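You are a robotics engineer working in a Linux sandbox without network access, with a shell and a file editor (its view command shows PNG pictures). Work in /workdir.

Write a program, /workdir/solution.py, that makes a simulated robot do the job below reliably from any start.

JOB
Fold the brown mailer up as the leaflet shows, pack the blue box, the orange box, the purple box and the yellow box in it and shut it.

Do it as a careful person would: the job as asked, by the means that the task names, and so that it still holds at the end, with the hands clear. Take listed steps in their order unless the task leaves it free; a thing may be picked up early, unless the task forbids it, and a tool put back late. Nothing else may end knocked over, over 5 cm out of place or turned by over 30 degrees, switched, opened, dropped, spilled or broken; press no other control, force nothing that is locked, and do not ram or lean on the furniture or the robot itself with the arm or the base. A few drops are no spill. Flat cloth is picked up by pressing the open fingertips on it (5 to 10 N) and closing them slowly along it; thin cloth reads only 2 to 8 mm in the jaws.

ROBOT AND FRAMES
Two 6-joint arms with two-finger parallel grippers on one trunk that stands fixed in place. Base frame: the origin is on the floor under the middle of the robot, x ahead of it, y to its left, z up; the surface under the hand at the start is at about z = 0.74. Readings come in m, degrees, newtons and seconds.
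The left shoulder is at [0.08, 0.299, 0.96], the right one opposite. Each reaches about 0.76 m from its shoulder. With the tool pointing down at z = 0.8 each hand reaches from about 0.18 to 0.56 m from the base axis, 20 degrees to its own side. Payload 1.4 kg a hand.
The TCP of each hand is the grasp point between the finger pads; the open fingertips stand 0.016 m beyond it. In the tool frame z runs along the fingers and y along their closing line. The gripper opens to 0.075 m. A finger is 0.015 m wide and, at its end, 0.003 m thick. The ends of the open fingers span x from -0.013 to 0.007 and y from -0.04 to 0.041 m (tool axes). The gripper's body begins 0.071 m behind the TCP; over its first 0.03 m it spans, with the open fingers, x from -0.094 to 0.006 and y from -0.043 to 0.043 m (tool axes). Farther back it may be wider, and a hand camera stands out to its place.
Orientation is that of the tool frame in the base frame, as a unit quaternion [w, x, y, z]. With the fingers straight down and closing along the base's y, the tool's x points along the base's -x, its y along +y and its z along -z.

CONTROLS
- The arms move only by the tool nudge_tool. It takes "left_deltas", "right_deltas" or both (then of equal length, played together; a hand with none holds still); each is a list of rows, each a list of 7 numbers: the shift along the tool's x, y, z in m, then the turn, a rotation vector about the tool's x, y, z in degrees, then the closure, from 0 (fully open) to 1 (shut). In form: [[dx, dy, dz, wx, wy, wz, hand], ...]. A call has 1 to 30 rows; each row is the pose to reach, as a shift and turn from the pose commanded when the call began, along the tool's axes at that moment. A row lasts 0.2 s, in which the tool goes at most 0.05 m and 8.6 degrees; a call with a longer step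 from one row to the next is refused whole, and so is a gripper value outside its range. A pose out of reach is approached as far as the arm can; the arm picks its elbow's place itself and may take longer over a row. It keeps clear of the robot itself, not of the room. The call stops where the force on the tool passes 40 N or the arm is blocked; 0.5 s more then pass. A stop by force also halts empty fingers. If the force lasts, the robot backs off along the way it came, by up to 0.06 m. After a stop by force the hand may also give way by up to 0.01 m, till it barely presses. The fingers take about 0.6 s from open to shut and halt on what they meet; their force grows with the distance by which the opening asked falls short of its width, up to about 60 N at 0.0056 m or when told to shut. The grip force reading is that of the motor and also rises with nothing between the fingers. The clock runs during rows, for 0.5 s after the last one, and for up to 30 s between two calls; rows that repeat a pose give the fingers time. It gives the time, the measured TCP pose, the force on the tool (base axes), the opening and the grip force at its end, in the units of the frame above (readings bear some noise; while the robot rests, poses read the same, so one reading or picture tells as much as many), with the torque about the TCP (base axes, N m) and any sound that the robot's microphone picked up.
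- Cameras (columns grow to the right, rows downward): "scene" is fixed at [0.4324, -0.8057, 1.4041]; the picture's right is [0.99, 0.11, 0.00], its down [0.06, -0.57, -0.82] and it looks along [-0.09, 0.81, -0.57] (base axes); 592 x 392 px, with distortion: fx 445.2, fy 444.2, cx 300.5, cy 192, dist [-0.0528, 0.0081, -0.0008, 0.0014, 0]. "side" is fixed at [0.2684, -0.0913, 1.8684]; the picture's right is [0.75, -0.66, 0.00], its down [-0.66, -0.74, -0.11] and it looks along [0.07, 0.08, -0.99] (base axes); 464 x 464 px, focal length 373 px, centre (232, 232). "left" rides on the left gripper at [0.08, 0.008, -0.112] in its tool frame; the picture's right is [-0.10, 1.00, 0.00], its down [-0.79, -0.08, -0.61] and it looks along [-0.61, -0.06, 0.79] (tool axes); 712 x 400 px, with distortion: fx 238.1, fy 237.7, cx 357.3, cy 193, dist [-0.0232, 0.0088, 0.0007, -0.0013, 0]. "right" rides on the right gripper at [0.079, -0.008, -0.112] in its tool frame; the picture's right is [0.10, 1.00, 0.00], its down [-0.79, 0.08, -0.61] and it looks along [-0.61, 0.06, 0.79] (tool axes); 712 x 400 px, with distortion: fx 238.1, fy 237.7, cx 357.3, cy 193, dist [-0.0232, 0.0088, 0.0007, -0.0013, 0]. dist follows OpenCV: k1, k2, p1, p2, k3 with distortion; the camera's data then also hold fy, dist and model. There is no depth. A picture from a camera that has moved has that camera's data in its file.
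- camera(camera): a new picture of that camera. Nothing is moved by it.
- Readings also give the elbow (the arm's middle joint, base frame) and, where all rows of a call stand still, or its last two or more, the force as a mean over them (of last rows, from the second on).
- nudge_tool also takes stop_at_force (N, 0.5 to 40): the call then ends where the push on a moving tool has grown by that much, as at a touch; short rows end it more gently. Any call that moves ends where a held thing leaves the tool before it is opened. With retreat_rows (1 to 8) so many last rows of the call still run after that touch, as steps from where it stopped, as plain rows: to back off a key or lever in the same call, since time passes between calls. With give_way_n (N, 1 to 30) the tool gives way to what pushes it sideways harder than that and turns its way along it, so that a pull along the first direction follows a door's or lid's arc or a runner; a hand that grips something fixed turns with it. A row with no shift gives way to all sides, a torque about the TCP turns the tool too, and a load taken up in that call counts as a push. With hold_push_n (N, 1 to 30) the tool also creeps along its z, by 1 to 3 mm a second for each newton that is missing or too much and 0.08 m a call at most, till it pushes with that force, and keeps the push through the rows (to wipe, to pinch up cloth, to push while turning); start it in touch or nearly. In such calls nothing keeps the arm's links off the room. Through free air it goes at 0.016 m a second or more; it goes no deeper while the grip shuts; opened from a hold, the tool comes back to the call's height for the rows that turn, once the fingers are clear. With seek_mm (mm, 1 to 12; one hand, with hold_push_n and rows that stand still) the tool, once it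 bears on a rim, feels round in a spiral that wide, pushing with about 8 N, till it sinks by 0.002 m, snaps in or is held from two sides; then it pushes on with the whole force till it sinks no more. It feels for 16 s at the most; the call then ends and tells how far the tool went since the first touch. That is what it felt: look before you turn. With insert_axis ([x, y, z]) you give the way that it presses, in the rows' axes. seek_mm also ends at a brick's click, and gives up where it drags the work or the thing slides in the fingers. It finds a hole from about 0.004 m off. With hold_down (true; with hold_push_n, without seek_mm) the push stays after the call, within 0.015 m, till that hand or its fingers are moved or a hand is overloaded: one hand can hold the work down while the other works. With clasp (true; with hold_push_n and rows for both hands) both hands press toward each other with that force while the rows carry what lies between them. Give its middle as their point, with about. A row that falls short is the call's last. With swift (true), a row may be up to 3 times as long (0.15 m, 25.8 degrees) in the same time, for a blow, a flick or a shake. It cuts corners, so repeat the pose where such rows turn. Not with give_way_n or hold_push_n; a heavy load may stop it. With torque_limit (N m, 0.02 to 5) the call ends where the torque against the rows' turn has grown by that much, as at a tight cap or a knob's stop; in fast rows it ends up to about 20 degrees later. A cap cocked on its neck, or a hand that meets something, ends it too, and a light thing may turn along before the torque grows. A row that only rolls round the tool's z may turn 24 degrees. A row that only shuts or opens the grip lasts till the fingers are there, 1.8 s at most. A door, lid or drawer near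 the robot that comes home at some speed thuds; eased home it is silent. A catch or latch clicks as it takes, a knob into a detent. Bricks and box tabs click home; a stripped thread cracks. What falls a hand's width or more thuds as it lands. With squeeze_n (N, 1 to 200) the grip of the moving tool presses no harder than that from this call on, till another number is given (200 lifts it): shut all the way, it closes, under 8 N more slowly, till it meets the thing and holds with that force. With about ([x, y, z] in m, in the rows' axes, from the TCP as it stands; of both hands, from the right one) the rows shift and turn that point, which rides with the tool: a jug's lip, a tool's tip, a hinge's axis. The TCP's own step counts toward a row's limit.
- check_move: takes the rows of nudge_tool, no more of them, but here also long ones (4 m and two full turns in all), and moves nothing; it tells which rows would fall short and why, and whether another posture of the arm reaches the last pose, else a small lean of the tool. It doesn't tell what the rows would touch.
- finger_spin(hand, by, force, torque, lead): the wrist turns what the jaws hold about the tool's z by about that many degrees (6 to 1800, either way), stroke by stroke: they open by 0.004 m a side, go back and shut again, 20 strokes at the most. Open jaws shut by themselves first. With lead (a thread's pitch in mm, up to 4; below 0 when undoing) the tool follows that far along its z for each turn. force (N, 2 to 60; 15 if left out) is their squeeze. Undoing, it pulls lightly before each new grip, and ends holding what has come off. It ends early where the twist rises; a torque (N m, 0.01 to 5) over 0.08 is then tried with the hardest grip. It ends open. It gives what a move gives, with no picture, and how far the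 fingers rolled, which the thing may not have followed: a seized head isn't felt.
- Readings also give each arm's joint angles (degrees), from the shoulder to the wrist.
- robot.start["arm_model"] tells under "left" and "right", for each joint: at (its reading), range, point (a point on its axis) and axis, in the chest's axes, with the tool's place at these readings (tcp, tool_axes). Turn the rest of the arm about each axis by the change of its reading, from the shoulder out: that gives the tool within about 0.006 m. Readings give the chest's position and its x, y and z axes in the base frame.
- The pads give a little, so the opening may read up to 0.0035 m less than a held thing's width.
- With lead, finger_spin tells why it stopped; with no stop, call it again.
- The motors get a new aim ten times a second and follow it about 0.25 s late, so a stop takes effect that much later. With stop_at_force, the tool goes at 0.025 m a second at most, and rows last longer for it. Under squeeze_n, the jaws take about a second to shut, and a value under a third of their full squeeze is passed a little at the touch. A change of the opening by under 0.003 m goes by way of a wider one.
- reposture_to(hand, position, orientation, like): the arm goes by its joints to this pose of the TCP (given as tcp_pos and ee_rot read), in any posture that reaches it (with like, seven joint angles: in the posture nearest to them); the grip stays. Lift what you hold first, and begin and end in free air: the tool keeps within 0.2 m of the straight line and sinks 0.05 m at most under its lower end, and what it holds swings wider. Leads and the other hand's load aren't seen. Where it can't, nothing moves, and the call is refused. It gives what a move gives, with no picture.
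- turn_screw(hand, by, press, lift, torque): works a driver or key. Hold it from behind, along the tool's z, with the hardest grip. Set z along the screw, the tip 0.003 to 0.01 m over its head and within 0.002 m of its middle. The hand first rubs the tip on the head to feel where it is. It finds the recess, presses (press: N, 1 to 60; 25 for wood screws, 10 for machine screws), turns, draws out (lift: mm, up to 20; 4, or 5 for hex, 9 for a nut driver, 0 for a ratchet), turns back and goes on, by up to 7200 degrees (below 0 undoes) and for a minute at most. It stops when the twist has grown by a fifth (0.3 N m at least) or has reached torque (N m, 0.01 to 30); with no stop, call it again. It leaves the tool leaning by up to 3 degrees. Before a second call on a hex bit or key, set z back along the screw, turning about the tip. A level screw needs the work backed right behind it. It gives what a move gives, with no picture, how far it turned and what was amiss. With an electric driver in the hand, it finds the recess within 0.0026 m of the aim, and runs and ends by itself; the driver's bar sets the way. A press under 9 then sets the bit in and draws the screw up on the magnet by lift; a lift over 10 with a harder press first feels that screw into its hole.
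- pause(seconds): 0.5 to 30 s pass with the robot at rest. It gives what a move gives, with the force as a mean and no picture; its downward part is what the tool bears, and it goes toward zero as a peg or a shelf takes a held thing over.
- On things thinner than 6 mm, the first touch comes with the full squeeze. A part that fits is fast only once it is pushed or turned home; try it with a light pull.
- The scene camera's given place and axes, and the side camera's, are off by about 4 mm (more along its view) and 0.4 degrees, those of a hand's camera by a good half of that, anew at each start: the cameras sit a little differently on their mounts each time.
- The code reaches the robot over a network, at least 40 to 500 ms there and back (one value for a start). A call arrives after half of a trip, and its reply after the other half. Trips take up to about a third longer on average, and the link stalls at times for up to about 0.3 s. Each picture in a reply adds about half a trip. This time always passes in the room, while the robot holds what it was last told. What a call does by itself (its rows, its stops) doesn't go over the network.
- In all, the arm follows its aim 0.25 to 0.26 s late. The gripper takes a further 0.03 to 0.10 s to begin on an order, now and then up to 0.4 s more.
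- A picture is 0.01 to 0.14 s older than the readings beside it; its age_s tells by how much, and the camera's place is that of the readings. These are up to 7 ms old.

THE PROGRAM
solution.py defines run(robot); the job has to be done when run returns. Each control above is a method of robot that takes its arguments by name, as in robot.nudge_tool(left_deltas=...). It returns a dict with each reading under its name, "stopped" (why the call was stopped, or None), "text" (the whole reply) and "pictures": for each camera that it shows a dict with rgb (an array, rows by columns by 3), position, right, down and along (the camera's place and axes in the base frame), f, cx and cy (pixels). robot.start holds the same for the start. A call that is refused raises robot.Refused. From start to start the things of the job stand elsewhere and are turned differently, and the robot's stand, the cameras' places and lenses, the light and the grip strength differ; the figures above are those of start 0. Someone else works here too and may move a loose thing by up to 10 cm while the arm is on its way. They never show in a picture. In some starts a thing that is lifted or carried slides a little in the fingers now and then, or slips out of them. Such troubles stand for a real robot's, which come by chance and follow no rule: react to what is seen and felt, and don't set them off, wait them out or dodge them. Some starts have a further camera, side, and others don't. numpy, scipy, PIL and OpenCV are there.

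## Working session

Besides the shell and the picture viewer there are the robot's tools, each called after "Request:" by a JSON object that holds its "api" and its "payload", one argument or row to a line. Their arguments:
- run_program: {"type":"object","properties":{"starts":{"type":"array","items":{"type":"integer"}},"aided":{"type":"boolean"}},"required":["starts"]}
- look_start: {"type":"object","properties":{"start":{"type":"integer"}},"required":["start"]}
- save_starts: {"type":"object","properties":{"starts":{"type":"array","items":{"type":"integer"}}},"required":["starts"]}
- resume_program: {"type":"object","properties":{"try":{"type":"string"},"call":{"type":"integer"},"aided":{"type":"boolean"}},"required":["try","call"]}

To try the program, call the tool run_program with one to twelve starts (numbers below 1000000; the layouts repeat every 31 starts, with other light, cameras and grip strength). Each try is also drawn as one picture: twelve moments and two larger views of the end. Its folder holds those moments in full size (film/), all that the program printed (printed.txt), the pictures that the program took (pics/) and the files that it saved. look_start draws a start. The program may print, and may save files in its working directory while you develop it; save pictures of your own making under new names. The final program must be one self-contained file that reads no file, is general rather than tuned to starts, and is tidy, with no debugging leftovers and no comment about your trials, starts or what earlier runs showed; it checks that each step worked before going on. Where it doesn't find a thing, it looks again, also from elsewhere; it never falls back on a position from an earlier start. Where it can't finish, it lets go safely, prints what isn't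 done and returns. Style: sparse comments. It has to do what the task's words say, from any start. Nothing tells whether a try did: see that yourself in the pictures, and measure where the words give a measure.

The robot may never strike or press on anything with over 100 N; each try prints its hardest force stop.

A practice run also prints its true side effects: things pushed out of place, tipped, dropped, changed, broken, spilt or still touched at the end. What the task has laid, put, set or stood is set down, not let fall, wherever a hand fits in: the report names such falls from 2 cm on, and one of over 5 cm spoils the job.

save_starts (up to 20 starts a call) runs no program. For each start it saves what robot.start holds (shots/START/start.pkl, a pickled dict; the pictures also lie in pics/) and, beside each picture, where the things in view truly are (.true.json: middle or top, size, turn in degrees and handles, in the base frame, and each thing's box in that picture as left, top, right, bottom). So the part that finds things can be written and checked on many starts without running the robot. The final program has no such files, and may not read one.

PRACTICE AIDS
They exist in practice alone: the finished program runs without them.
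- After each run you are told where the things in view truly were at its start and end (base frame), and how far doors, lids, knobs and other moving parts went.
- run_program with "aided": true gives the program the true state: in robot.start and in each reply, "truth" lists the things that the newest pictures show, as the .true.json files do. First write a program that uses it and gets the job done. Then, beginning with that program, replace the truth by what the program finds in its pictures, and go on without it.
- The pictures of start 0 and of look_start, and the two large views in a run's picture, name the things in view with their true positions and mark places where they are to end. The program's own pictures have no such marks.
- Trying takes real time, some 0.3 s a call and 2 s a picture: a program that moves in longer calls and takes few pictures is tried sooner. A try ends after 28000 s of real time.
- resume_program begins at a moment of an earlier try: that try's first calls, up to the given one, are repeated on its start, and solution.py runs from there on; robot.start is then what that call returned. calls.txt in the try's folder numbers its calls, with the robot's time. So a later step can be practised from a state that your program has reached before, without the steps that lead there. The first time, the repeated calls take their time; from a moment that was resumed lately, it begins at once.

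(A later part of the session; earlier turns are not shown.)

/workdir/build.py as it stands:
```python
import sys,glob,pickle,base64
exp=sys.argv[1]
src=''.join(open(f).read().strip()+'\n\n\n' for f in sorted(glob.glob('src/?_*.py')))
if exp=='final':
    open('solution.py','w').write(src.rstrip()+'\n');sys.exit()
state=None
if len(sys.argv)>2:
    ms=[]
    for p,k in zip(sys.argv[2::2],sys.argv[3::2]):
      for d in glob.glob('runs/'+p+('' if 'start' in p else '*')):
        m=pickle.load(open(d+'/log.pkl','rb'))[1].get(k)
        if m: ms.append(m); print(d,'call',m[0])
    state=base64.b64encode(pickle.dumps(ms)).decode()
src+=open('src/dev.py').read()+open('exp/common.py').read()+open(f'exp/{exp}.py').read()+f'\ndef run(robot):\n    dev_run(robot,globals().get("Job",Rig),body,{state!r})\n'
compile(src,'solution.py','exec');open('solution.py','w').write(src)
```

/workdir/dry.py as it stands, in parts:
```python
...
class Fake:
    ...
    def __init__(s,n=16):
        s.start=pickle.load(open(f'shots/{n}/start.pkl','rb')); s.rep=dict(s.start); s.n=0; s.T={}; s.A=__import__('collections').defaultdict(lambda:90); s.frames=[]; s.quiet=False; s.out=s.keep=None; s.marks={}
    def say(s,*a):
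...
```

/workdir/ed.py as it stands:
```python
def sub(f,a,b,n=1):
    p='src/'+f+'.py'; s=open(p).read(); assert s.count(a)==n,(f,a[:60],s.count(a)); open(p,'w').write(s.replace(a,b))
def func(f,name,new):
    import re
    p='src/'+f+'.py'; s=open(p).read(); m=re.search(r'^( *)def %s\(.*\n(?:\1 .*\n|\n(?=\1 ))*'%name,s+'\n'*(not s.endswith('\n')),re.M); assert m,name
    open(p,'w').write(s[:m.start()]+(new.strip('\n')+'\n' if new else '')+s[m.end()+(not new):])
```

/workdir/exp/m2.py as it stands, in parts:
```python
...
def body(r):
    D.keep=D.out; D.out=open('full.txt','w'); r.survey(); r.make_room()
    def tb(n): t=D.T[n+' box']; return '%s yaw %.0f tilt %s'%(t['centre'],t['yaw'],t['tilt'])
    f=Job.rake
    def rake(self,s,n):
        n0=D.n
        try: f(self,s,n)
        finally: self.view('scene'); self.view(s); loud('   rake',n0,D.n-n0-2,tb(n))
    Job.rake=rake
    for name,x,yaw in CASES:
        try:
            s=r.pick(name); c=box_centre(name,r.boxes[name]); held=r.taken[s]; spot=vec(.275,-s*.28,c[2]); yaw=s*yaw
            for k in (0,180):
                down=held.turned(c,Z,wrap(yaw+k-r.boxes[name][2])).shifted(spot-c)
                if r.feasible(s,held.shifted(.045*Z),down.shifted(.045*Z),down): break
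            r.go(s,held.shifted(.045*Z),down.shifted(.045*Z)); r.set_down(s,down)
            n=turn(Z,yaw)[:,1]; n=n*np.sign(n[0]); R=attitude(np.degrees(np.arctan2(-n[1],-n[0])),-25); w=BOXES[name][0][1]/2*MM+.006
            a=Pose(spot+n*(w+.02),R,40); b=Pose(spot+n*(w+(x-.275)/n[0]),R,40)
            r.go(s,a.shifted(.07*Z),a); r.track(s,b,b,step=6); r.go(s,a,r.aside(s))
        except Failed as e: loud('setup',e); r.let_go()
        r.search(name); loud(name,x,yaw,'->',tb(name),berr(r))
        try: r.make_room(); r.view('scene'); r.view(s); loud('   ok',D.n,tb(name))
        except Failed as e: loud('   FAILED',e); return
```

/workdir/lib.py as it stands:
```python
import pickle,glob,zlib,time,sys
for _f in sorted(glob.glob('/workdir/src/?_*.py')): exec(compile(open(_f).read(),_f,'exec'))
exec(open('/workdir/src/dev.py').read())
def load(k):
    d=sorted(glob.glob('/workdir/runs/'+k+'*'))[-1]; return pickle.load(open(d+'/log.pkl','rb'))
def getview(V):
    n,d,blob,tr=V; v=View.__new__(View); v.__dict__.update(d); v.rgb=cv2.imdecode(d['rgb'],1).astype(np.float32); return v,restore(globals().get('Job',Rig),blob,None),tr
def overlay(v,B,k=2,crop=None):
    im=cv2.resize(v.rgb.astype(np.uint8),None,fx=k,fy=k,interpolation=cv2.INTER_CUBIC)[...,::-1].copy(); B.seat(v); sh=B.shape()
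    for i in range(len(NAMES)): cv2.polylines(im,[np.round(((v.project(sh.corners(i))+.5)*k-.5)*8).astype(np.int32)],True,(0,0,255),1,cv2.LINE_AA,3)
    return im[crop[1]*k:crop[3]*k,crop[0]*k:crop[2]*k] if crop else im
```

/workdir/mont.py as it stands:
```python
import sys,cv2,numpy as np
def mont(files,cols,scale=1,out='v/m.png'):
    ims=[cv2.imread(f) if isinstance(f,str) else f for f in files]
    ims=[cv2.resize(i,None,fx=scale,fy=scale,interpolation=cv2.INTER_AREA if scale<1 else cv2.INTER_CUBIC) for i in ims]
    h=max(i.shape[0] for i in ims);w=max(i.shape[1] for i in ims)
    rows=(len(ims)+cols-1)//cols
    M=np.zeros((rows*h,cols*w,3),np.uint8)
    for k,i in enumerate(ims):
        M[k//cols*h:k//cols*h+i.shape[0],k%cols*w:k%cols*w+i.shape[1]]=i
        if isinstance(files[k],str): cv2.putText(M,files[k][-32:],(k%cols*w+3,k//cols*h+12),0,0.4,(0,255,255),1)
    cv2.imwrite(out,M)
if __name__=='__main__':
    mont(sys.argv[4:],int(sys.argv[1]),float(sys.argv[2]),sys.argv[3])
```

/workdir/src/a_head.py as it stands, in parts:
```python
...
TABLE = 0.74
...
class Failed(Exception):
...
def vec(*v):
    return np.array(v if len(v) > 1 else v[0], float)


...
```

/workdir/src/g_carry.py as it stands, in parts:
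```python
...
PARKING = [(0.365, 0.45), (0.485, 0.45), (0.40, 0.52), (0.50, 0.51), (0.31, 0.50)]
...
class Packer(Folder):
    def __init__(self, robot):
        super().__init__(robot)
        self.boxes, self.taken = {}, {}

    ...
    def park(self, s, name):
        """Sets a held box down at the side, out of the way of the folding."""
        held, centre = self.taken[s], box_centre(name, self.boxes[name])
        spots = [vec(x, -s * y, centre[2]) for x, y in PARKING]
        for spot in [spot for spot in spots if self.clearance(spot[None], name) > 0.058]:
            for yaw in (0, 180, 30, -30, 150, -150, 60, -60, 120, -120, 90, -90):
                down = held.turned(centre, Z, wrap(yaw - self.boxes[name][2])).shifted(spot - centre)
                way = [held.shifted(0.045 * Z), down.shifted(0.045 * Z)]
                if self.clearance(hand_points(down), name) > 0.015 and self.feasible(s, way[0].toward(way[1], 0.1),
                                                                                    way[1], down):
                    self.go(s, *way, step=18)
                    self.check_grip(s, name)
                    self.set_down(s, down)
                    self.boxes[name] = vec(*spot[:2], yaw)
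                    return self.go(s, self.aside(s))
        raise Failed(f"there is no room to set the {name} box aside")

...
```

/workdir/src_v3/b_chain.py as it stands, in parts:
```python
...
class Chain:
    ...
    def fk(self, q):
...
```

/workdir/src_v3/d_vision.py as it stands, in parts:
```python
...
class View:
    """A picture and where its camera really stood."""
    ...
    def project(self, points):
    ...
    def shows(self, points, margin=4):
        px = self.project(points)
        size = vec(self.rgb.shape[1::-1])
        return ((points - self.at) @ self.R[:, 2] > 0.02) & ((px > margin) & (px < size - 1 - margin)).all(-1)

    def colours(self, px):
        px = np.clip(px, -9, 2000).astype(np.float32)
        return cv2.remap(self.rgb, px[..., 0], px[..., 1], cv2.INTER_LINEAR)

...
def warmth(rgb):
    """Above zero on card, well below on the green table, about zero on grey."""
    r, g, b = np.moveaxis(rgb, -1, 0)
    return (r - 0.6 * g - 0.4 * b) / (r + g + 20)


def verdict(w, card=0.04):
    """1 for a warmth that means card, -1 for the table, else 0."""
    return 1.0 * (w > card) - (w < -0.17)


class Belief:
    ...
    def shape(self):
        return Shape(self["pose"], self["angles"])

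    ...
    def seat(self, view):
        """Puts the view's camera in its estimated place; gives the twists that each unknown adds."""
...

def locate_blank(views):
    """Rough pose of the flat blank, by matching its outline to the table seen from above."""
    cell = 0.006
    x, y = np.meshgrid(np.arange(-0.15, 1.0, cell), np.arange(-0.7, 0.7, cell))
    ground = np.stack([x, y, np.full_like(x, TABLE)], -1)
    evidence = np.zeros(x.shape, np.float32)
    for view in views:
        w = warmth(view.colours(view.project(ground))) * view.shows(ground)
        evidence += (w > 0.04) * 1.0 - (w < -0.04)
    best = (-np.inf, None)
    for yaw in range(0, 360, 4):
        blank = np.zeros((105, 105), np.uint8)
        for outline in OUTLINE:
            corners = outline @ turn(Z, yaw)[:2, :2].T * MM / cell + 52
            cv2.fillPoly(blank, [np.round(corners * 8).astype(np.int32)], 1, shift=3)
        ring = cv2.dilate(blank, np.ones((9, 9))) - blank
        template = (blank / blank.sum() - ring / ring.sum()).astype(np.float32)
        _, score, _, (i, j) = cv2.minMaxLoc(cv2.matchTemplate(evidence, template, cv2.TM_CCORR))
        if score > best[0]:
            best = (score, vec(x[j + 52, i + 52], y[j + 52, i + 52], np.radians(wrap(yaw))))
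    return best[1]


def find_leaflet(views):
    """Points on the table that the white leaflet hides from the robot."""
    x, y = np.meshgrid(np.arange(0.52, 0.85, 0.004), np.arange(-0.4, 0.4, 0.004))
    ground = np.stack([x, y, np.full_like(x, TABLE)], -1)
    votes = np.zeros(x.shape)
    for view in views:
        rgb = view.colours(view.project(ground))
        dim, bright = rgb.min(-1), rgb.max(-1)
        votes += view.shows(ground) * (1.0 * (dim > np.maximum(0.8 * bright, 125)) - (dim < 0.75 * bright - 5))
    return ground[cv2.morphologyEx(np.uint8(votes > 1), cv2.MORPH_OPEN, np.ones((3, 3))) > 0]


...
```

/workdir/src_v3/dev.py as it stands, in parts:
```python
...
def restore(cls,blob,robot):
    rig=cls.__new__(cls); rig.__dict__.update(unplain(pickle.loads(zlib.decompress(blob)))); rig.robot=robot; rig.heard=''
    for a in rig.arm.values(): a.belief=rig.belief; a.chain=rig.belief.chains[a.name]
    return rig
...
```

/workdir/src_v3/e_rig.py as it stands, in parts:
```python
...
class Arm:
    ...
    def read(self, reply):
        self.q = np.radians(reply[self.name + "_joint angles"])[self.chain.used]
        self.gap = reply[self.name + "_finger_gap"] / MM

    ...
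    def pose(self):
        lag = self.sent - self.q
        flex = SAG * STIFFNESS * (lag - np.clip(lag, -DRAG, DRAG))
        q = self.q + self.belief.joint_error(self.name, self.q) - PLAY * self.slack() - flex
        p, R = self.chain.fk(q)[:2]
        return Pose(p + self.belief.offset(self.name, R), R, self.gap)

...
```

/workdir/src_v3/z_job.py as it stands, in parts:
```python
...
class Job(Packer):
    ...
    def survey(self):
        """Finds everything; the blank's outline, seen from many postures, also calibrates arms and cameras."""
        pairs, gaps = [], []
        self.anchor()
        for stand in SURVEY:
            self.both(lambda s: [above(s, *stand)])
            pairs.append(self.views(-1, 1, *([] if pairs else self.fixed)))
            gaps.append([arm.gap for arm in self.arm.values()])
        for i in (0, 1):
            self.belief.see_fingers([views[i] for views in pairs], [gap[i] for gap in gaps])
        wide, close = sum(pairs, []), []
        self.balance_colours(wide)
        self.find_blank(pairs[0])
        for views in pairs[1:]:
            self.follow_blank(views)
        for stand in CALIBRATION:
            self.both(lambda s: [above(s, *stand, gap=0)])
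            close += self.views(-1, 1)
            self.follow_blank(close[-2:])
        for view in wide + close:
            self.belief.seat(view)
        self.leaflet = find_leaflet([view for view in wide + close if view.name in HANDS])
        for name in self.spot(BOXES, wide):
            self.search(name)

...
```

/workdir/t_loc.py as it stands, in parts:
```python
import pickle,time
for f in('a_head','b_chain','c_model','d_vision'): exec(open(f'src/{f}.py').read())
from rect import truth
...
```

```bash
cd /workdir && tail -16 runs/111_start23/full.txt | cut -c1-160; cat > t43.py <<'E'
from lib import *
log,marks,views=load('111_start23')
for n,name,kw,r,*_ in log[90:112]:
    t=[o for o in r.get('truth',[]) if o['name']=='purple box']
    print(n,name,r.get('time_s'),r.get('right_tcp_pos'),[(o['centre'],o['yaw'],o['tilt']) for o in t])
E
python3 t43.py
```

```text
108 R(391 -91 128.6)e(0 2 -1)F(1 0 -1)g75 
109 L(-365 -146 249.6)e(3 0 0)F(0 -1 -1)g75 R(473 -132 251.2)e(0 0 1)F(1 3 0)g75 
   pic#23 left 
   pic#24 right 
   pic#25 scene 
   pic#26 side 
115 L(-119 -71 270.3)e(0 1 0)F(0 0 1)g75 R(220 -63 270.4)e(-1 3 0)F(3 -5 -3)g75 
   pic#27 left 
   pic#28 right 
   pic#29 scene 
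   pic#30 side 
121 L(-216 -173 221.2)e(1 0 1)F(3 2 -1)g75 R(322 -165 220.6)e(-1 -1 1)F(-1 4 1)g75 
   pic#31 left 
   pic#32 right 
   pic#33 scene 
   pic#34 side 
91 nudge_tool 155.7 [0.4779, -0.4536, 0.8187] [([0.36, -0.455, 0.754], -1.0, 0)]
92 nudge_tool 158.1 [0.366, -0.3432, 0.8874] [([0.36, -0.455, 0.754], -1.0, 0)]
93 nudge_tool 158.9 [0.3661, -0.343, 0.8874] [([0.36, -0.455, 0.754], -1.0, 0)]
94 nudge_tool 160.7 [0.3599, -0.4527, 0.821] [([0.36, -0.455, 0.754], -1.0, 0)]
95 pause 162.0 [0.3599, -0.4529, 0.821] [([0.36, -0.455, 0.754], -1.0, 0)]
96 camera None None [([0.36, -0.455, 0.754], -1.0, 0)]
97 nudge_tool 163.6 [0.3594, -0.4538, 0.7999] [([0.36, -0.455, 0.754], -1.0, 0)]
98 nudge_tool 165.4 [0.3641, -0.4542, 0.7706] [([0.36, -0.455, 0.754], -1.0, 0)]
99 nudge_tool 168.2 [0.364, -0.453, 0.7704] [([0.36, -0.457, 0.754], -2.0, 0)]
100 nudge_tool 171.8 [0.2759, -0.2834, 0.8141] [([0.273, -0.286, 0.797], 66.0, 3)]
101 nudge_tool 173.3 [0.275, -0.2831, 0.7804] [([0.272, -0.285, 0.764], 66.0, 3)]
102 nudge_tool 174.8 [0.275, -0.2828, 0.7665] [([0.273, -0.285, 0.749], 66.0, 3)]
103 nudge_tool 176.3 [0.274, -0.2833, 0.7659] [([0.308, -0.313, 0.014], -32.0, 90)]
104 nudge_tool 178.7 [0.2764, -0.2829, 0.8427] [([0.308, -0.313, 0.014], -32.0, 90)]
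105 nudge_tool 183.2 [0.3118, -0.2997, 0.7743] [([0.308, -0.313, 0.014], -32.0, 90)]
106 nudge_tool 187.0 [0.2296, -0.264, 0.7742] [([0.308, -0.313, 0.014], -32.0, 90)]
107 nudge_tool 187.9 [0.233, -0.2647, 0.774] [([0.308, -0.313, 0.014], -32.0, 90)]
108 nudge_tool 190.5 [0.3665, -0.3436, 0.8851] [([0.308, -0.313, 0.014], -32.0, 90)]
109 nudge_tool 192.4 [0.324, -0.4205, 1.0081] [([0.308, -0.313, 0.014], -32.0, 90)]
110 pause 193.8 [0.3234, -0.4217, 1.0086] [([0.308, -0.313, 0.014], -32.0, 90)]
111 camera None None [([0.308, -0.313, 0.014], -32.0, 90)]
112 camera None None [([0.308, -0.313, 0.014], -32.0, 90)]
```

View /workdir/runs/111_start23/film.png

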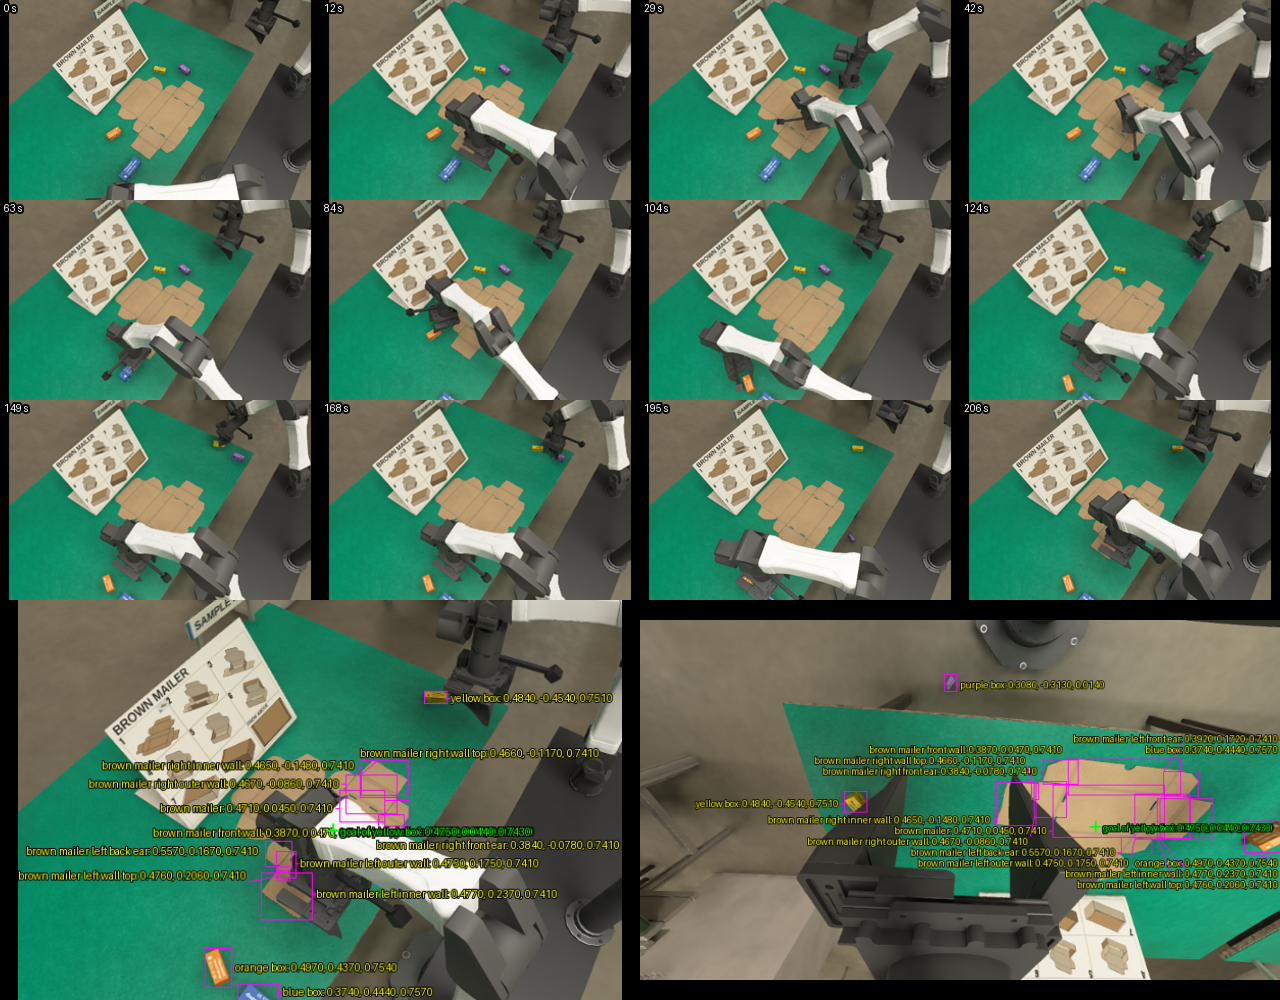

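```bash
cd /workdir && cat > t44.py <<'E'
from lib import *
from mont import mont
ims=[]
for n in range(31):
    st=pickle.load(open(f'shots/{n}/start.pkl','rb'))
    V=[View(k,p) for k,p in st['pictures'].items()]
    x,y=np.meshgrid(np.arange(0.05,0.95,.004),np.arange(-.9,.9,.004))
    g=np.stack([x,y,np.full_like(x,TABLE)],-1)
    m=np.zeros(x.shape,bool)
    for v in V: m|=(warmth(v.colours(v.project(g)))<-.17)&v.shows(g)
    m=cv2.morphologyEx(np.uint8(m),cv2.MORPH_OPEN,np.ones((5,5)))
    hull=cv2.convexHull(g[m>0][:,:2].astype(np.float32))
    print(n,[[round(cv2.pointPolygonTest(hull,(a,-s*b),True)*1000) for a,b in PARKING] for s in(-1,1)],'edge %.3f'%(.4-cv2.pointPolygonTest(hull,(.4,0),True)))
    im=np.dstack([m*80,m*200,m*80]).astype(np.uint8)
    for s in(-1,1):
        for a,b in PARKING: cv2.circle(im,(int((a-.05)/.004),int((s*b+.9)/.004)),4,(0,0,255),-1)
    cv2.putText(im,str(n),(3,24),0,.9,(255,255,255),2); ims.append(im)
mont(ims,11,.55,'v/a.png')
E
python3 t44.py
```

```text
0 [[181, 301, 212, 312, 123], [143, 144, 74, 84, 93]] edge 0.186
1 [[136, 256, 170, 270, 80], [137, 250, 168, 190, 79]] edge 0.225
2 [[125, 245, 158, 259, 69], [143, 194, 120, 135, 84]] edge 0.231
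3 [[73, 147, 40, 109, 0], [167, 287, 202, 237, 112]] edge 0.198
4 [[212, 332, 247, 347, 157], [198, 201, 129, 141, 146]] edge 0.150
5 [[300, 411, 307, 372, 230], [191, 227, 147, 169, 130]] edge 0.114
6 [[167, 286, 190, 291, 105], [171, 182, 110, 122, 116]] edge 0.194
7 [[103, 219, 118, 217, 37], [123, 243, 156, 224, 67]] edge 0.233
8 [[75, 195, 108, 208, 18], [84, 204, 112, 212, 24]] edge 0.278
9 [[115, 230, 130, 229, 48], [111, 181, 85, 122, 51]] edge 0.251
10 [[189, 308, 218, 319, 130], [119, 160, 74, 104, 46]] edge 0.185
11 [[118, 238, 152, 252, 62], [60, 130, 24, 90, -13]] edge 0.240
12 [[177, 297, 210, 287, 120], [166, 286, 197, 236, 108]] edge 0.188
13 [[178, 298, 213, 313, 123], [153, 151, 82, 91, 103]] edge 0.188
14 [[80, 200, 116, 216, 25], [67, 98, 28, 38, 10]] edge 0.292
15 [[161, 281, 192, 281, 105], [96, 120, 34, 64, 34]] edge 0.199
16 [[90, 210, 122, 222, 33], [79, 199, 113, 213, 23]] edge 0.280
17 [[132, 202, 96, 162, 60], [165, 208, 135, 149, 109]] edge 0.199
18 [[216, 263, 165, 213, 149], [229, 301, 220, 244, 173]] edge 0.133
19 [[82, 202, 113, 214, 25], [121, 237, 137, 236, 55]] edge 0.259
20 [[94, 196, 89, 157, 40], [69, 189, 102, 203, 13]] edge 0.284
21 [[136, 198, 94, 154, 65], [167, 287, 202, 274, 112]] edge 0.198
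22 [[159, 279, 189, 241, 104], [159, 217, 144, 158, 104]] edge 0.206
23 [[69, 189, 101, 201, 12], [77, 110, 38, 50, 21]] edge 0.278
24 [[164, 284, 198, 298, 108], [171, 266, 190, 206, 116]] edge 0.196
25 [[131, 251, 164, 264, 75], [116, 204, 138, 144, 53]] edge 0.226
26 [[123, 243, 158, 258, 68], [120, 240, 154, 195, 65]] edge 0.242
27 [[177, 297, 209, 309, 120], [116, 134, 52, 77, 59]] edge 0.173
28 [[282, 402, 313, 386, 228], [229, 246, 176, 185, 171]] edge 0.109
29 [[126, 245, 158, 258, 69], [135, 255, 168, 207, 79]] edge 0.222
30 [[160, 280, 194, 294, 104], [158, 171, 92, 113, 102]] edge 0.204
```

View /workdir/v/a.png

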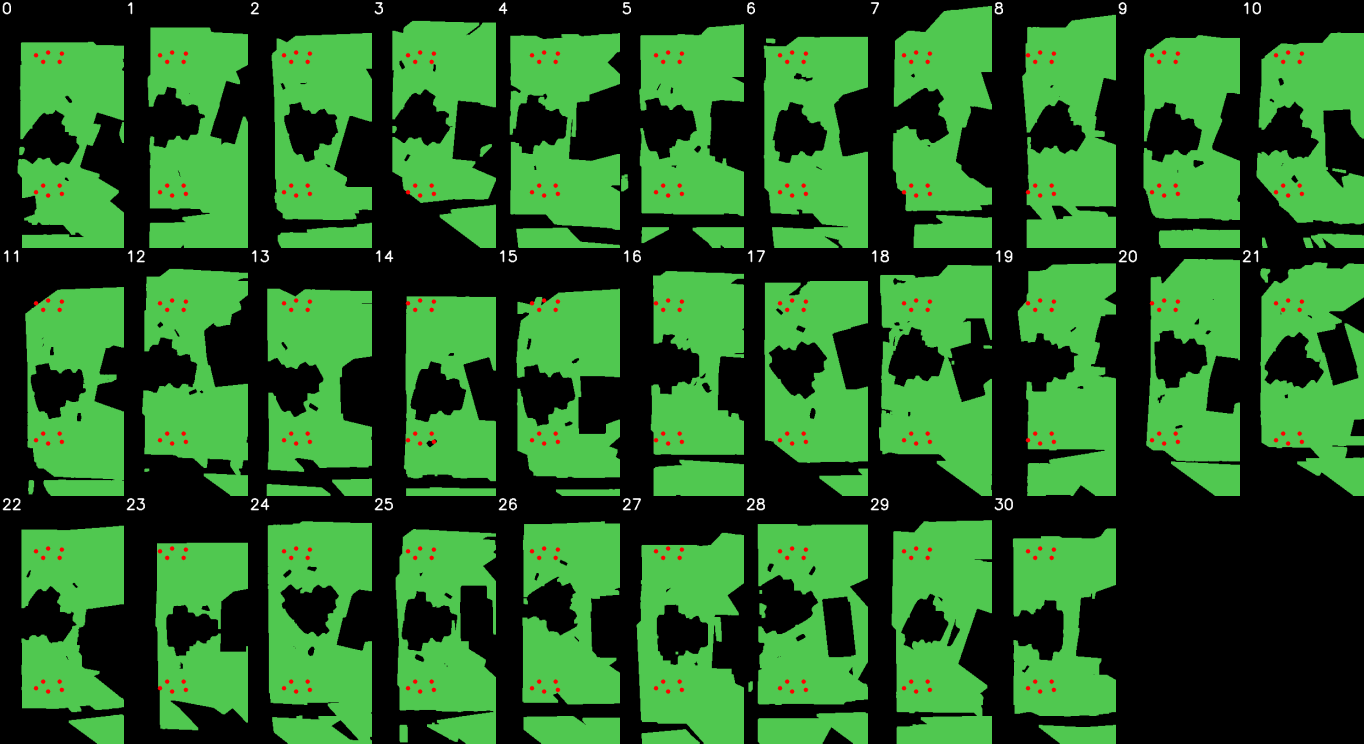

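```bash
cd /workdir && cat > t41.py <<'E'
from ed import *
sub('d_vision','''def locate_blank(views):''','''def table_grid(near, far, side, cell):
    x, y = np.meshgrid(np.arange(near, far, cell), np.arange(-side, side, cell))
    return np.stack([x, y, np.full_like(x, TABLE)], -1)


def find_table(views):
    """The outline of the table top, as far as the pictures show it."""
    ground = table_grid(0.1, 0.7, 0.58, 0.004)
    green = np.any([view.shows(ground) & (verdict(warmth(view.colours(view.project(ground)))) < 0)
                    for view in views], 0)
    green = cv2.morphologyEx(np.uint8(green), cv2.MORPH_OPEN, np.ones((7, 7))) > 0
    if not green.any():
        raise Failed("the table is not to be seen")
    return cv2.convexHull(np.float32(ground[green][:, :2]))


def locate_blank(views):''')
sub('d_vision','''    x, y = np.meshgrid(np.arange(-0.15, 1.0, cell), np.arange(-0.7, 0.7, cell))
    ground = np.stack([x, y, np.full_like(x, TABLE)], -1)
    evidence = np.zeros(x.shape, np.float32)
''','''    ground = table_grid(-0.15, 1.0, 0.7, cell)
    evidence = np.zeros(ground.shape[:2], np.float32)
''')
sub('d_vision','vec(x[j + 52, i + 52], y[j + 52, i + 52], np','vec(*ground[j + 52, i + 52, :2], np')
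sub('d_vision','''    x, y = np.meshgrid(np.arange(0.52, 0.85, 0.004), np.arange(-0.4, 0.4, 0.004))
    ground = np.stack([x, y, np.full_like(x, TABLE)], -1)
    votes = np.zeros(x.shape)
''','''    ground = table_grid(0.52, 0.85, 0.4, 0.004)
    votes = np.zeros(ground.shape[:2])
''')
sub('g_carry','self.boxes, self.taken = {}, {}','self.boxes, self.taken, self.table = {}, {}, None')
sub('g_carry','spots = [vec(x, -s * y, centre[2]) for x, y in PARKING]','''spots = [vec(x, -s * y, centre[2]) for x, y in PARKING
                 if cv2.pointPolygonTest(self.table, (x, -s * y), True) > 0.035]''')
sub('z_job','''        self.leaflet = find_leaflet(''','''        self.table = find_table(wide)
        self.leaflet = find_leaflet(''')
E
python3 t41.py; cat > t45.py <<'E'
from lib import *
for d in sorted(glob.glob('runs/10[58]_start*'))+['runs/111_start23']:
    log,marks,views=pickle.load(open(d+'/log.pkl','rb'))
    r=restore(Job,marks.get('survey',marks['end'])[1],None); V=[]
    for w in views[:6+len(r.fixed)]:
        v=getview(w)[0]; v.rgb*=r.balance[v.name]; r.belief.seat(v); V.append(v)
    t=time.time();h=find_table(V)
    print(int(d.split('start')[1])%31,[[round(cv2.pointPolygonTest(h,(a,-s*b),True)*1000) for a,b in PARKING] for s in(-1,1)],locate_blank(V[:4])*100,'%.2f'%(time.time()-t))
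E
python3 t45.py; sed -i 's/-s\*.28,c/-s*.33,c/' exp/m2.py; python3 build.py m2
```

```text
24 [[126, 126, 56, 66, 76], [130, 130, 60, 70, 80]] [  46.2   -5.8 -223.4] 0.27
25 [[107, 126, 56, 66, 51], [109, 130, 60, 70, 54]] [  39.6    0.2 -146.6] 0.24
26 [[111, 126, 56, 66, 55], [117, 130, 60, 70, 62]] [ 44.4 -16.  -48.9] 0.26
27 [[126, 126, 56, 66, 76], [107, 108, 38, 49, 57]] [  42.     9.8 -160.6] 0.24
28 [[126, 126, 56, 66, 76], [130, 130, 60, 70, 80]] [ 38.4  -5.8 258.3] 0.23
29 [[117, 126, 56, 66, 62], [110, 130, 60, 70, 55]] [  44.4    1.4 -104.7] 0.23
30 [[126, 126, 56, 66, 76], [130, 130, 60, 70, 80]] [ 45.    7.4 160.6] 0.24
0 [[126, 126, 56, 66, 76], [130, 130, 60, 70, 80]] [ 36.6   7.4 -97.7] 0.27
1 [[108, 126, 56, 66, 52], [113, 130, 60, 70, 58]] [  36.6   -5.2 -139.6] 0.24
2 [[111, 126, 56, 66, 55], [113, 130, 60, 70, 58]] [  44.4    5.  -181.5] 0.21
3 [[102, 102, 32, 42, 52], [130, 130, 60, 70, 80]] [ 37.8  -7.  -97.7] 0.26
4 [[126, 126, 56, 66, 76], [130, 130, 60, 70, 80]] [  28.8   -0.4 -146.6] 0.30
7 [[126, 126, 56, 66, 76], [116, 130, 60, 70, 58]] [ 42.  -10.6 -55.9] 0.26
8 [[73, 126, 56, 66, 17], [77, 130, 60, 70, 22]] [  45.     1.4 -104.7] 0.25
9 [[115, 126, 56, 66, 59], [113, 130, 60, 70, 57]] [  39.     6.8 -139.6] 0.26
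10 [[126, 126, 56, 66, 76], [130, 130, 60, 70, 80]] [ 35.4   3.2 -90.8] 0.26
11 [[117, 126, 56, 66, 62], [117, 130, 60, 70, 62]] [  39.    11.6 -181.5] 0.22
12 [[126, 126, 56, 66, 76], [130, 130, 60, 70, 80]] [  30.6   -4.  -132.6] 0.46
28 [[126, 126, 56, 66, 76], [130, 130, 60, 70, 80]] [ 38.4  -5.8 258.3] 0.22
30 [[126, 126, 56, 66, 76], [130, 130, 60, 70, 80]] [ 45.    8.  167.6] 0.25
28 [[126, 126, 56, 66, 76], [130, 130, 60, 70, 80]] [ 38.4  -5.8 258.3] 0.25
30 [[126, 126, 56, 66, 76], [130, 130, 60, 70, 80]] [ 45.    7.4 160.6] 0.22
23 [[73, 126, 56, 66, 18], [60, 94, 24, 33, 3]] [  46.8    5.  -160.6] 0.25
```

Request:
{"api": "run_program", "payload": {
  "starts": [5,28],
  "aided": true
}}

```text
start 5: the program ran to its end; ended at 463 s after 338 calls; force stops 0; side effects: sm fridge on the floor; picture: runs/112_start5/film.png
truly, at the start (base frame, m): brown mailer middle [0.328, 0.032, 0.741], turned -102.0 degrees; blue box middle [0.43, 0.297, 0.757], turned -4.0 degrees; brown mailer inside top [0.332, 0.031, 0.743], turned -102.0 degrees; orange box middle [0.603, 0.184, 0.754], turned -43.0 degrees; purple box middle [0.421, -0.238, 0.754], turned 96.0 degrees; yellow box middle [0.333, -0.266, 0.751], turned -62.0 degrees; brown mailer left front ear middle [0.274, 0.171, 0.741], turned to -0.0 degrees (shut 90.0, open 0.0); brown mailer left outer wall middle [0.356, 0.16, 0.741], turned to -0.0 degrees (shut 90.0, open 0.0); brown mailer left wall top middle [0.363, 0.19, 0.741], turned to 0.0 degrees (shut 90.0, open 0.0); brown mailer front wall middle [0.246, 0.05, 0.741], turned to 0.0 degrees (shut 90.0, open 0.0); brown mailer right outer wall middle [0.3, -0.096, 0.741], turned to -0.0 degrees (shut 90.0, open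 0.0); brown mailer right wall top middle [0.293, -0.126, 0.741], turned to 0.0 degrees (shut 90.0, open 0.0); brown mailer left inner wall middle [0.37, 0.219, 0.741], turned to 0.0 degrees (shut 90.0, open 0.0); brown mailer right inner wall middle [0.287, -0.156, 0.741], turned to 0.0 degrees (shut 90.0, open 0.0); brown mailer right back ear middle [0.382, -0.108, 0.741], turned to 0.0 degrees (shut 90.0, open 0.0); brown mailer left back ear middle [0.436, 0.136, 0.741], turned to 0.0 degrees (shut 90.0, open 0.0)
truly, at the end (base frame, m): brown mailer middle [0.328, 0.032, 0.741], turned -102.0 degrees; blue box middle [0.369, 0.448, 0.757], turned 0.0 degrees; brown mailer inside top [0.332, 0.031, 0.743], turned -102.0 degrees; orange box middle [0.491, 0.447, 0.754], turned 0.0 degrees; purple box middle [0.137, -0.371, 0.014], turned -60.0 degrees; yellow box middle [0.373, -0.448, 0.751], turned 180.0 degrees; brown mailer left inner wall middle [0.37, 0.219, 0.741], turned to 0.0 degrees (shut 90.0, open 0.0); brown mailer left wall top middle [0.363, 0.19, 0.741], turned to 0.0 degrees (shut 90.0, open 0.0); brown mailer left front ear middle [0.274, 0.171, 0.741], turned to -0.0 degrees (shut 90.0, open 0.0); brown mailer right inner wall middle [0.287, -0.156, 0.741], turned to 0.0 degrees (shut 90.0, open 0.0); brown mailer left outer wall middle [0.356, 0.16, 0.741], turned to -0.0 degrees (shut 90.0, open 0.0); brown mailer right wall top middle [0.293, -0.126, 0.741], turned to 0.0 degrees (shut 90.0, open 0.0); brown mailer right outer wall middle [0.3, -0.096, 0.741], turned to -0.0 degrees (shut 90.0, open 0.0); brown mailer right back ear middle [0.382, -0.108, 0.741], turned to 0.0 degrees (shut 90.0, open 0.0); brown mailer left back ear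 middle [0.436, 0.136, 0.741], turned to 0.0 degrees (shut 90.0, open 0.0); brown mailer right front ear middle [0.221, -0.072, 0.741], turned to -0.0 degrees (shut 90.0, open 0.0)
truly, parts that move: brown mailer left front ear turns from 90 (shut) to 0 (open) degrees: -0 at the start, -0 to -0 on the way, -0 at the end; brown mailer left outer wall turns from 90 (shut) to 0 (open) degrees: -0 at the start, -0 to -0 on the way, -0 at the end; brown mailer left wall top turns from 90 (shut) to 0 (open) degrees: 0 at the start, 0 to 0 on the way, 0 at the end; brown mailer front wall turns from 90 (shut) to 0 (open) degrees: 0 at the start, 0 to 0 on the way, 0 at the end; brown mailer right outer wall turns from 90 (shut) to 0 (open) degrees: -0 at the start, -0 to -0 on the way, -0 at the end; brown mailer right wall top turns from 90 (shut) to 0 (open) degrees: 0 at the start, 0 to 0 on the way, 0 at the end; brown mailer left inner wall turns from 90 (shut) to 0 (open) degrees: 0 at the start, 0 to 0 on the way, 0 at the end; brown mailer right inner wall turns from 90 (shut) to 0 (open) degrees: 0 at the start, 0 to 0 on the way, 0 at the end

start 28: the program ran to its end; ended at 862 s after 604 calls; force stops 0; side effects: none; picture: runs/112_start28/film.png
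truly, at the start (base frame, m): brown mailer middle [0.378, -0.059, 0.741], turned 149.0 degrees; blue box middle [0.323, 0.246, 0.757], turned -15.0 degrees; brown mailer inside top [0.376, -0.062, 0.743], turned 149.0 degrees; orange box middle [0.459, 0.124, 0.754], turned 152.0 degrees; purple box middle [0.545, -0.36, 0.754], turned 120.0 degrees; yellow box middle [0.244, -0.381, 0.751], turned -63.0 degrees; brown mailer right wall top middle [0.239, 0.025, 0.741], turned to 0.0 degrees (shut 90.0, open 0.0); brown mailer right outer wall middle [0.265, 0.009, 0.741], turned to -0.0 degrees (shut 90.0, open 0.0); brown mailer lid middle [0.292, -0.201, 0.741], turned to -0.0 degrees (shut 90.0, open 0.0); brown mailer right front ear middle [0.313, 0.077, 0.741], turned to -0.0 degrees (shut 90.0, open 0.0); brown mailer right inner wall middle [0.213, 0.04, 0.741], turned to 0.0 degrees (shut 90.0, open 0.0); brown mailer tuck flap middle [0.252, -0.269, 0.741], turned to -0.0 degrees (shut 90.0, open 0.0); brown mailer left lid wing middle [0.388, -0.26, 0.741], turned to 0.0 degrees (shut 90.0, open 0.0); brown mailer back wall middle [0.335, -0.131, 0.741], turned to -0.0 degrees (shut 90.0, open 0.0); brown mailer right back ear middle [0.228, -0.065, 0.741], turned to 0.0 degrees (shut 90.0, open 0.0); brown mailer left back ear middle [0.442, -0.194, 0.741], turned to 0.0 degrees (shut 90.0, open 0.0)
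truly, at the end (base frame, m): brown mailer middle [0.378, -0.059, 0.742], turned 149.0 degrees; blue box middle [0.365, 0.447, 0.757], turned 0.0 degrees; brown mailer inside top [0.376, -0.062, 0.743], turned 149.0 degrees; orange box middle [0.486, 0.452, 0.754], turned -180.0 degrees; purple box middle [0.196, -0.35, 0.754], turned 114.0 degrees; yellow box middle [0.37, -0.453, 0.751], turned 179.0 degrees; brown mailer tuck flap middle [0.252, -0.269, 0.742], turned to -0.4 degrees (shut 90.0, open 0.0); brown mailer lid middle [0.292, -0.201, 0.742], turned to 0.1 degrees (shut 90.0, open 0.0); brown mailer left lid wing middle [0.388, -0.26, 0.742], turned to 0.0 degrees (shut 90.0, open 0.0); brown mailer back wall middle [0.335, -0.131, 0.742], turned to 0.0 degrees (shut 90.0, open 0.0); brown mailer left back ear middle [0.442, -0.194, 0.742], turned to 0.0 degrees (shut 90.0, open 0.0); brown mailer right lid wing middle [0.196, -0.145, 0.742], turned to -0.0 degrees (shut 90.0, open 0.0); brown mailer right front ear middle [0.313, 0.077, 0.742], turned to 0.0 degrees (shut 90.0, open 0.0); brown mailer right back ear middle [0.228, -0.065, 0.742], turned to 0.0 degrees (shut 90.0, open 0.0); brown mailer left outer wall middle [0.49, -0.126, 0.742], turned to 0.0 degrees (shut 90.0, open 0.0); brown mailer right inner wall middle [0.213, 0.04, 0.742], turned to -0.0 degrees (shut 90.0, open 0.0)
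truly, parts that move: brown mailer right wall top turns from 90 (shut) to 0 (open) degrees: 0 at the start, 0 to 0 on the way, -0 at the end; brown mailer right outer wall turns from 90 (shut) to 0 (open) degrees: -0 at the start, -0 to -0 on the way, 0 at the end; brown mailer lid turns from 90 (shut) to 0 (open) degrees: -0 at the start, -0 to 0.1 on the way, 0.1 at the end; brown mailer right front ear turns from 90 (shut) to 0 (open) degrees: -0 at the start, -0 to -0 on the way, 0 at the end; brown mailer right inner wall turns from 90 (shut) to 0 (open) degrees: 0 at the start, 0 to 0 on the way, -0 at the end; brown mailer tuck flap turns from 90 (shut) to 0 (open) degrees: -0 at the start, -0.5 to -0 on the way, -0.4 at the end; brown mailer left lid wing turns from 90 (shut) to 0 (open) degrees: 0 at the start, 0 to 0 on the way, 0 at the end; brown mailer back wall turns from 90 (shut) to 0 (open) degrees: -0 at the start, -0 to -0 on the way, 0 at the end
```

```bash
cd /workdir && cat runs/112_start*/dev.txt
```

```text
purple 0.212 67 -> [0.208, -0.301, 0.756] yaw 67 tilt 3 o(-1 -2 0) p(-1 1 -2) b(1 1 0) y(-5 3 1)
   rake 116 2 [0.212, -0.3, 0.756] yaw 65 tilt 3
   ok 141 [0.492, -0.45, 0.754] yaw 0 tilt 0
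blue 0.22 -90 -> [0.216, 0.329, 0.757] yaw -90 tilt 0 o(-1 -2 0) p(-7 0 0) b(1 1 2) y(-5 3 1)
   rake 165 2 [0.218, 0.328, 0.757] yaw -90 tilt 0
   rake 176 2 [0.221, 0.327, 0.757] yaw -90 tilt 0
   rake 187 2 [0.29, 0.315, 0.757] yaw -92 tilt 0
   ok 212 [0.365, 0.447, 0.757] yaw 0 tilt 0
purple 0.2 110 -> [0.195, -0.354, 0.754] yaw 110 tilt 0 o(-1 -2 0) p(2 -1 -2) b(0 3 0) y(-5 3 1)
   rake 248 2 [0.198, -0.352, 0.754] yaw 103 tilt 0
   rake 263 2 [0.196, -0.351, 0.754] yaw 100 tilt 0
   rake 278 2 [0.196, -0.351, 0.754] yaw 100 tilt 0
   rake 295 2 [0.196, -0.351, 0.754] yaw 100 tilt 0
   rake 310 2 [0.195, -0.351, 0.754] yaw 98 tilt 0
   rake 321 2 [0.195, -0.35, 0.754] yaw 99 tilt 0
   rake 332 2 [0.195, -0.35, 0.754] yaw 100 tilt 0
   rake 343 2 [0.196, -0.349, 0.754] yaw 101 tilt 0
   rake 356 2 [0.196, -0.349, 0.754] yaw 102 tilt 0
   rake 371 2 [0.195, -0.349, 0.754] yaw 101 tilt 0
   rake 382 2 [0.196, -0.349, 0.754] yaw 102 tilt 0
   rake 397 2 [0.195, -0.349, 0.754] yaw 101 tilt 0
   rake 410 2 [0.195, -0.348, 0.754] yaw 102 tilt 0
   rake 421 2 [0.195, -0.348, 0.754] yaw 102 tilt 0
   rake 432 2 [0.194, -0.348, 0.754] yaw 102 tilt 0
   rake 443 2 [0.194, -0.347, 0.754] yaw 102 tilt 0
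   rake 454 2 [0.194, -0.347, 0.754] yaw 102 tilt 0
   rake 465 2 [0.194, -0.347, 0.754] yaw 102 tilt 0
   rake 478 2 [0.194, -0.346, 0.754] yaw 103 tilt 0
   rake 489 2 [0.197, -0.349, 0.754] yaw 115 tilt 0
   rake 512 2 [0.197, -0.349, 0.754] yaw 114 tilt 0
   rake 535 2 [0.197, -0.349, 0.754] yaw 114 tilt 0
   rake 558 2 [0.197, -0.35, 0.754] yaw 113 tilt 0
   rake 581 2 [0.196, -0.35, 0.754] yaw 114 tilt 0
   FAILED the purple box could not be set aside
purple 0.212 67 -> [0.215, -0.302, 0.754] yaw 66 tilt 0 o(-6 3 0) p(-3 -3 6) b(-4 3 0) y(-8 -2 0)
   ok 130 [0.49, -0.452, 0.754] yaw 179 tilt 0
blue 0.22 -90 -> [0.224, 0.33, 0.757] yaw -90 tilt 0 o(-6 3 0) p(-5 2 1) b(-3 2 -3) y(-8 -2 0)
   rake 154 2 [0.294, 0.317, 0.757] yaw -93 tilt 0
   ok 179 [0.369, 0.448, 0.757] yaw 0 tilt 0
purple 0.2 110 -> [0.203, -0.359, 0.754] yaw -71 tilt 0 o(-6 3 0) p(-3 -1 2) b(-4 2 0) y(-8 -2 0)
   rake 215 2 [0.137, -0.371, 0.014] yaw -60 tilt 0
   rake 240 2 [0.137, -0.371, 0.014] yaw -60 tilt 0
   rake 265 2 [0.137, -0.371, 0.014] yaw -60 tilt 0
   rake 290 2 [0.137, -0.371, 0.014] yaw -60 tilt 0
   rake 315 2 [0.137, -0.371, 0.014] yaw -60 tilt 0
   FAILED the purple box could not be set aside
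```

```bash
cd /workdir && cat > t43.py <<'E'
from lib import *
log,marks,views=load(sys.argv[1]); j=restore(Job,marks['end'][1],None); s=int(sys.argv[3]); a=j.arm[s]
for lo in map(int,sys.argv[4:]):
  for n,name,kw,r,sa,x in log[lo-2:lo+2]:
    t=[o for o in r.get('truth',[]) if o['name']==sys.argv[2]+' box']; j.belief.x=x
    if name!='nudge_tool': continue
    a.read(r); a.sent,a.aim=sa[s]; P=a.pose()
    ex=[l for l in r['text'].split('\n') if 'sound' in l or 'thud' in l]
    print(n,P.p*1000,'z',P.R[:,2]*100,'x',P.R[:,0]*100,'gap %.0f'%a.gap,[(o['centre'],o['yaw'],o['tilt']) for o in t],ex)
    if n==lo+2:
        p0,R0=a.chain.fk(log[n-2][4][s][0])[:2]
        print('    path',*[(Pp+R0@vec(w[:3]))*1000 for w in kw[a.name+'_deltas'][1:18:2]])
    Pp=P.p
  print()
E
python3 t43.py 112_start5 purple 1 215; python3 t43.py 112_start28 purple 1 116 248 263;  python3 t43.py 112_start28 blue -1 165 187
```

```text
214 [ 368.4 -340.4  869.9] z [  -0.7   -0.4 -100. ] x [-100.    -0.3    0.7] gap 75 [([0.203, -0.359, 0.754], -71.0, 0)] []
215 [ 369.4 -340.5  869.7] z [  -0.4   -0.4 -100. ] x [-100.    -0.4    0.4] gap 75 [([0.203, -0.359, 0.754], -71.0, 0)] []
216 [ 204.9 -374.7  785.5] z [-25.7   0.  -96.6] x [-96.6   0.5  25.7] gap 0 [([0.203, -0.359, 0.754], -71.0, 0)] []
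217 [ 247.5 -411.2  804.6] z [-26.   -0.4 -96.6] x [-96.6   0.1  26. ] gap 0 [([0.137, -0.371, 0.014], -60.0, 0)] ['heard: thud']
    path [ 203.  -373.7  769.3] [ 204.3 -373.7  756.1] [ 214.2 -384.3  751.9] [ 225.7 -395.9  752.1] [ 237.6 -405.9  751.9] [ 249.6 -415.8  751.8] [ 251.9 -417.1  771.2] [ 250.7 -417.   786.7] [ 249.5 -417.   802.1]

115 [ 370.3 -340.7  870.5] z [   0.4   -0.3 -100. ] x [-100.     0.1   -0.4] gap 75 [([0.208, -0.301, 0.756], 67.0, 3)] []
116 [ 370.3 -340.1  870.4] z [   0.4   -0.3 -100. ] x [-100.    -0.1   -0.4] gap 75 [([0.208, -0.301, 0.756], 67.0, 3)] []
117 [ 196.7 -299.2  784.8] z [-25.9   0.3 -96.6] x [-96.6   0.4  25.9] gap 0 [([0.208, -0.301, 0.756], 67.0, 3)] []
118 [ 276.9 -298.2  805.3] z [-25.9  -0.  -96.6] x [-96.6   0.1  25.9] gap 0 [([0.212, -0.3, 0.756], 65.0, 3)] []
    path [ 194.9 -299.2  769.2] [ 196.5 -299.3  755.9] [ 210.1 -299.2  751.2] [ 226. -299.  751.] [ 241.9 -298.9  750.7] [ 257.7 -298.8  750.5] [ 273.6 -298.6  750.3] [ 284.6 -298.5  761.9] [ 283.3 -298.5  777.4]

247 [ 367.2 -340.7  870.1] z [  -1.2   -0.2 -100. ] x [-100.     0.2    1.2] gap 75 [([0.195, -0.354, 0.754], 110.0, 0)] []
248 [ 368.9 -341.7  869.3] z [  -0.7   -0.5 -100. ] x [-100.    -0.6    0.7] gap 75 [([0.195, -0.354, 0.754], 110.0, 0)] []
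249 [ 200.9 -370.3  785.3] z [-25.6   0.  -96.7] x [-96.7  -0.   25.6] gap 0 [([0.195, -0.354, 0.754], 110.0, 0)] []
250 [ 241.1 -407.8  804.7] z [-26.2  -0.2 -96.5] x [-96.5  -0.3  26.2] gap 0 [([0.198, -0.352, 0.754], 103.0, 0)] []
    path [ 199.1 -369.4  769.3] [ 200.5 -369.5  756. ] [ 210.2 -380.5  751.6] [ 221.2 -392.5  751.6] [ 232.6 -403.1  751.4] [ 244.  -413.7  751.1] [ 246.3 -415.   770.4] [ 245.  -414.8  785.9] [ 243.8 -414.6  801.4]

263 [ 369.5 -338.3  868.9] z [  -0.1    0.  -100. ] x [-100.     0.4    0.1] gap 75 [([0.198, -0.352, 0.754], 103.0, 0)] []
264 [ 194.1 -337.5  783.8] z [-26.5  -0.3 -96.4] x [-96.4  -0.2  26.5] gap 0 [([0.198, -0.352, 0.754], 103.0, 0)] []
265 [ 214.4 -285.2  804.7] z [-26.1  -0.1 -96.5] x [-96.5   0.2  26.1] gap 0 [([0.196, -0.351, 0.754], 100.0, 0)] []
    path [ 195.5 -337.6  770.5] [ 197.1 -337.7  757.2] [ 206.1 -325.4  751.7] [ 210.6 -310.5  752.6] [ 215.2 -295.5  752.7] [ 219.8 -280.6  752.7] [ 221.9 -280.4  770.8] [ 220.5 -280.4  786.3] [ 219.1 -280.4  801.7]

164 [369.9 339.  871.5] z [   0.2   -0.9 -100. ] x [-100.     0.    -0.2] gap 75 [([0.216, 0.329, 0.757], -90.0, 0)] []
165 [370.1 339.  870.4] z [   0.2   -0.9 -100. ] x [-100.     0.    -0.2] gap 75 [([0.216, 0.329, 0.757], -90.0, 0)] []
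166 [203.4 332.4 791.1] z [-26.2   0.  -96.5] x [-96.5  -0.   26.2] gap 0 [([0.216, 0.329, 0.757], -90.0, 0)] []
167 [283.9 320.2 811.6] z [-25.8   0.3 -96.6] x [-96.6  -0.1  25.8] gap 0 [([0.218, 0.328, 0.757], -90.0, 0)] []
    path [201.8 332.  775.3] [203.3 332.1 762.2] [217.2 327.6 757.7] [233.1 323.3 757.5] [248.8 320.7 757.3] [264.6 318.2 757.2] [280.3 315.7 757. ] [291.  314.7 768.8] [289.8 314.7 784.3]

187 [370.5 338.  869.9] z [   0.4   -0.9 -100. ] x [-100.     0.4   -0.4] gap 75 [([0.221, 0.327, 0.757], -90.0, 0)] []
188 [197.1 333.5 792.3] z [-26.    0.  -96.6] x [-96.6   0.   26. ] gap 0 [([0.221, 0.327, 0.757], -90.0, 0)] []
189 [275.8 320.9 811.5] z [-25.9   0.1 -96.6] x [-96.6  -0.   25.9] gap 0 [([0.29, 0.315, 0.757], -92.0, 0)] []
    path [195.4 333.  776.7] [197.  333.1 763.6] [211.  328.7 759.1] [226.9 324.4 758.8] [242.6 321.9 758.7] [258.3 319.4 758.5] [274.  316.9 758.4] [284.8 315.8 770. ] [283.5 315.8 785.5]
```

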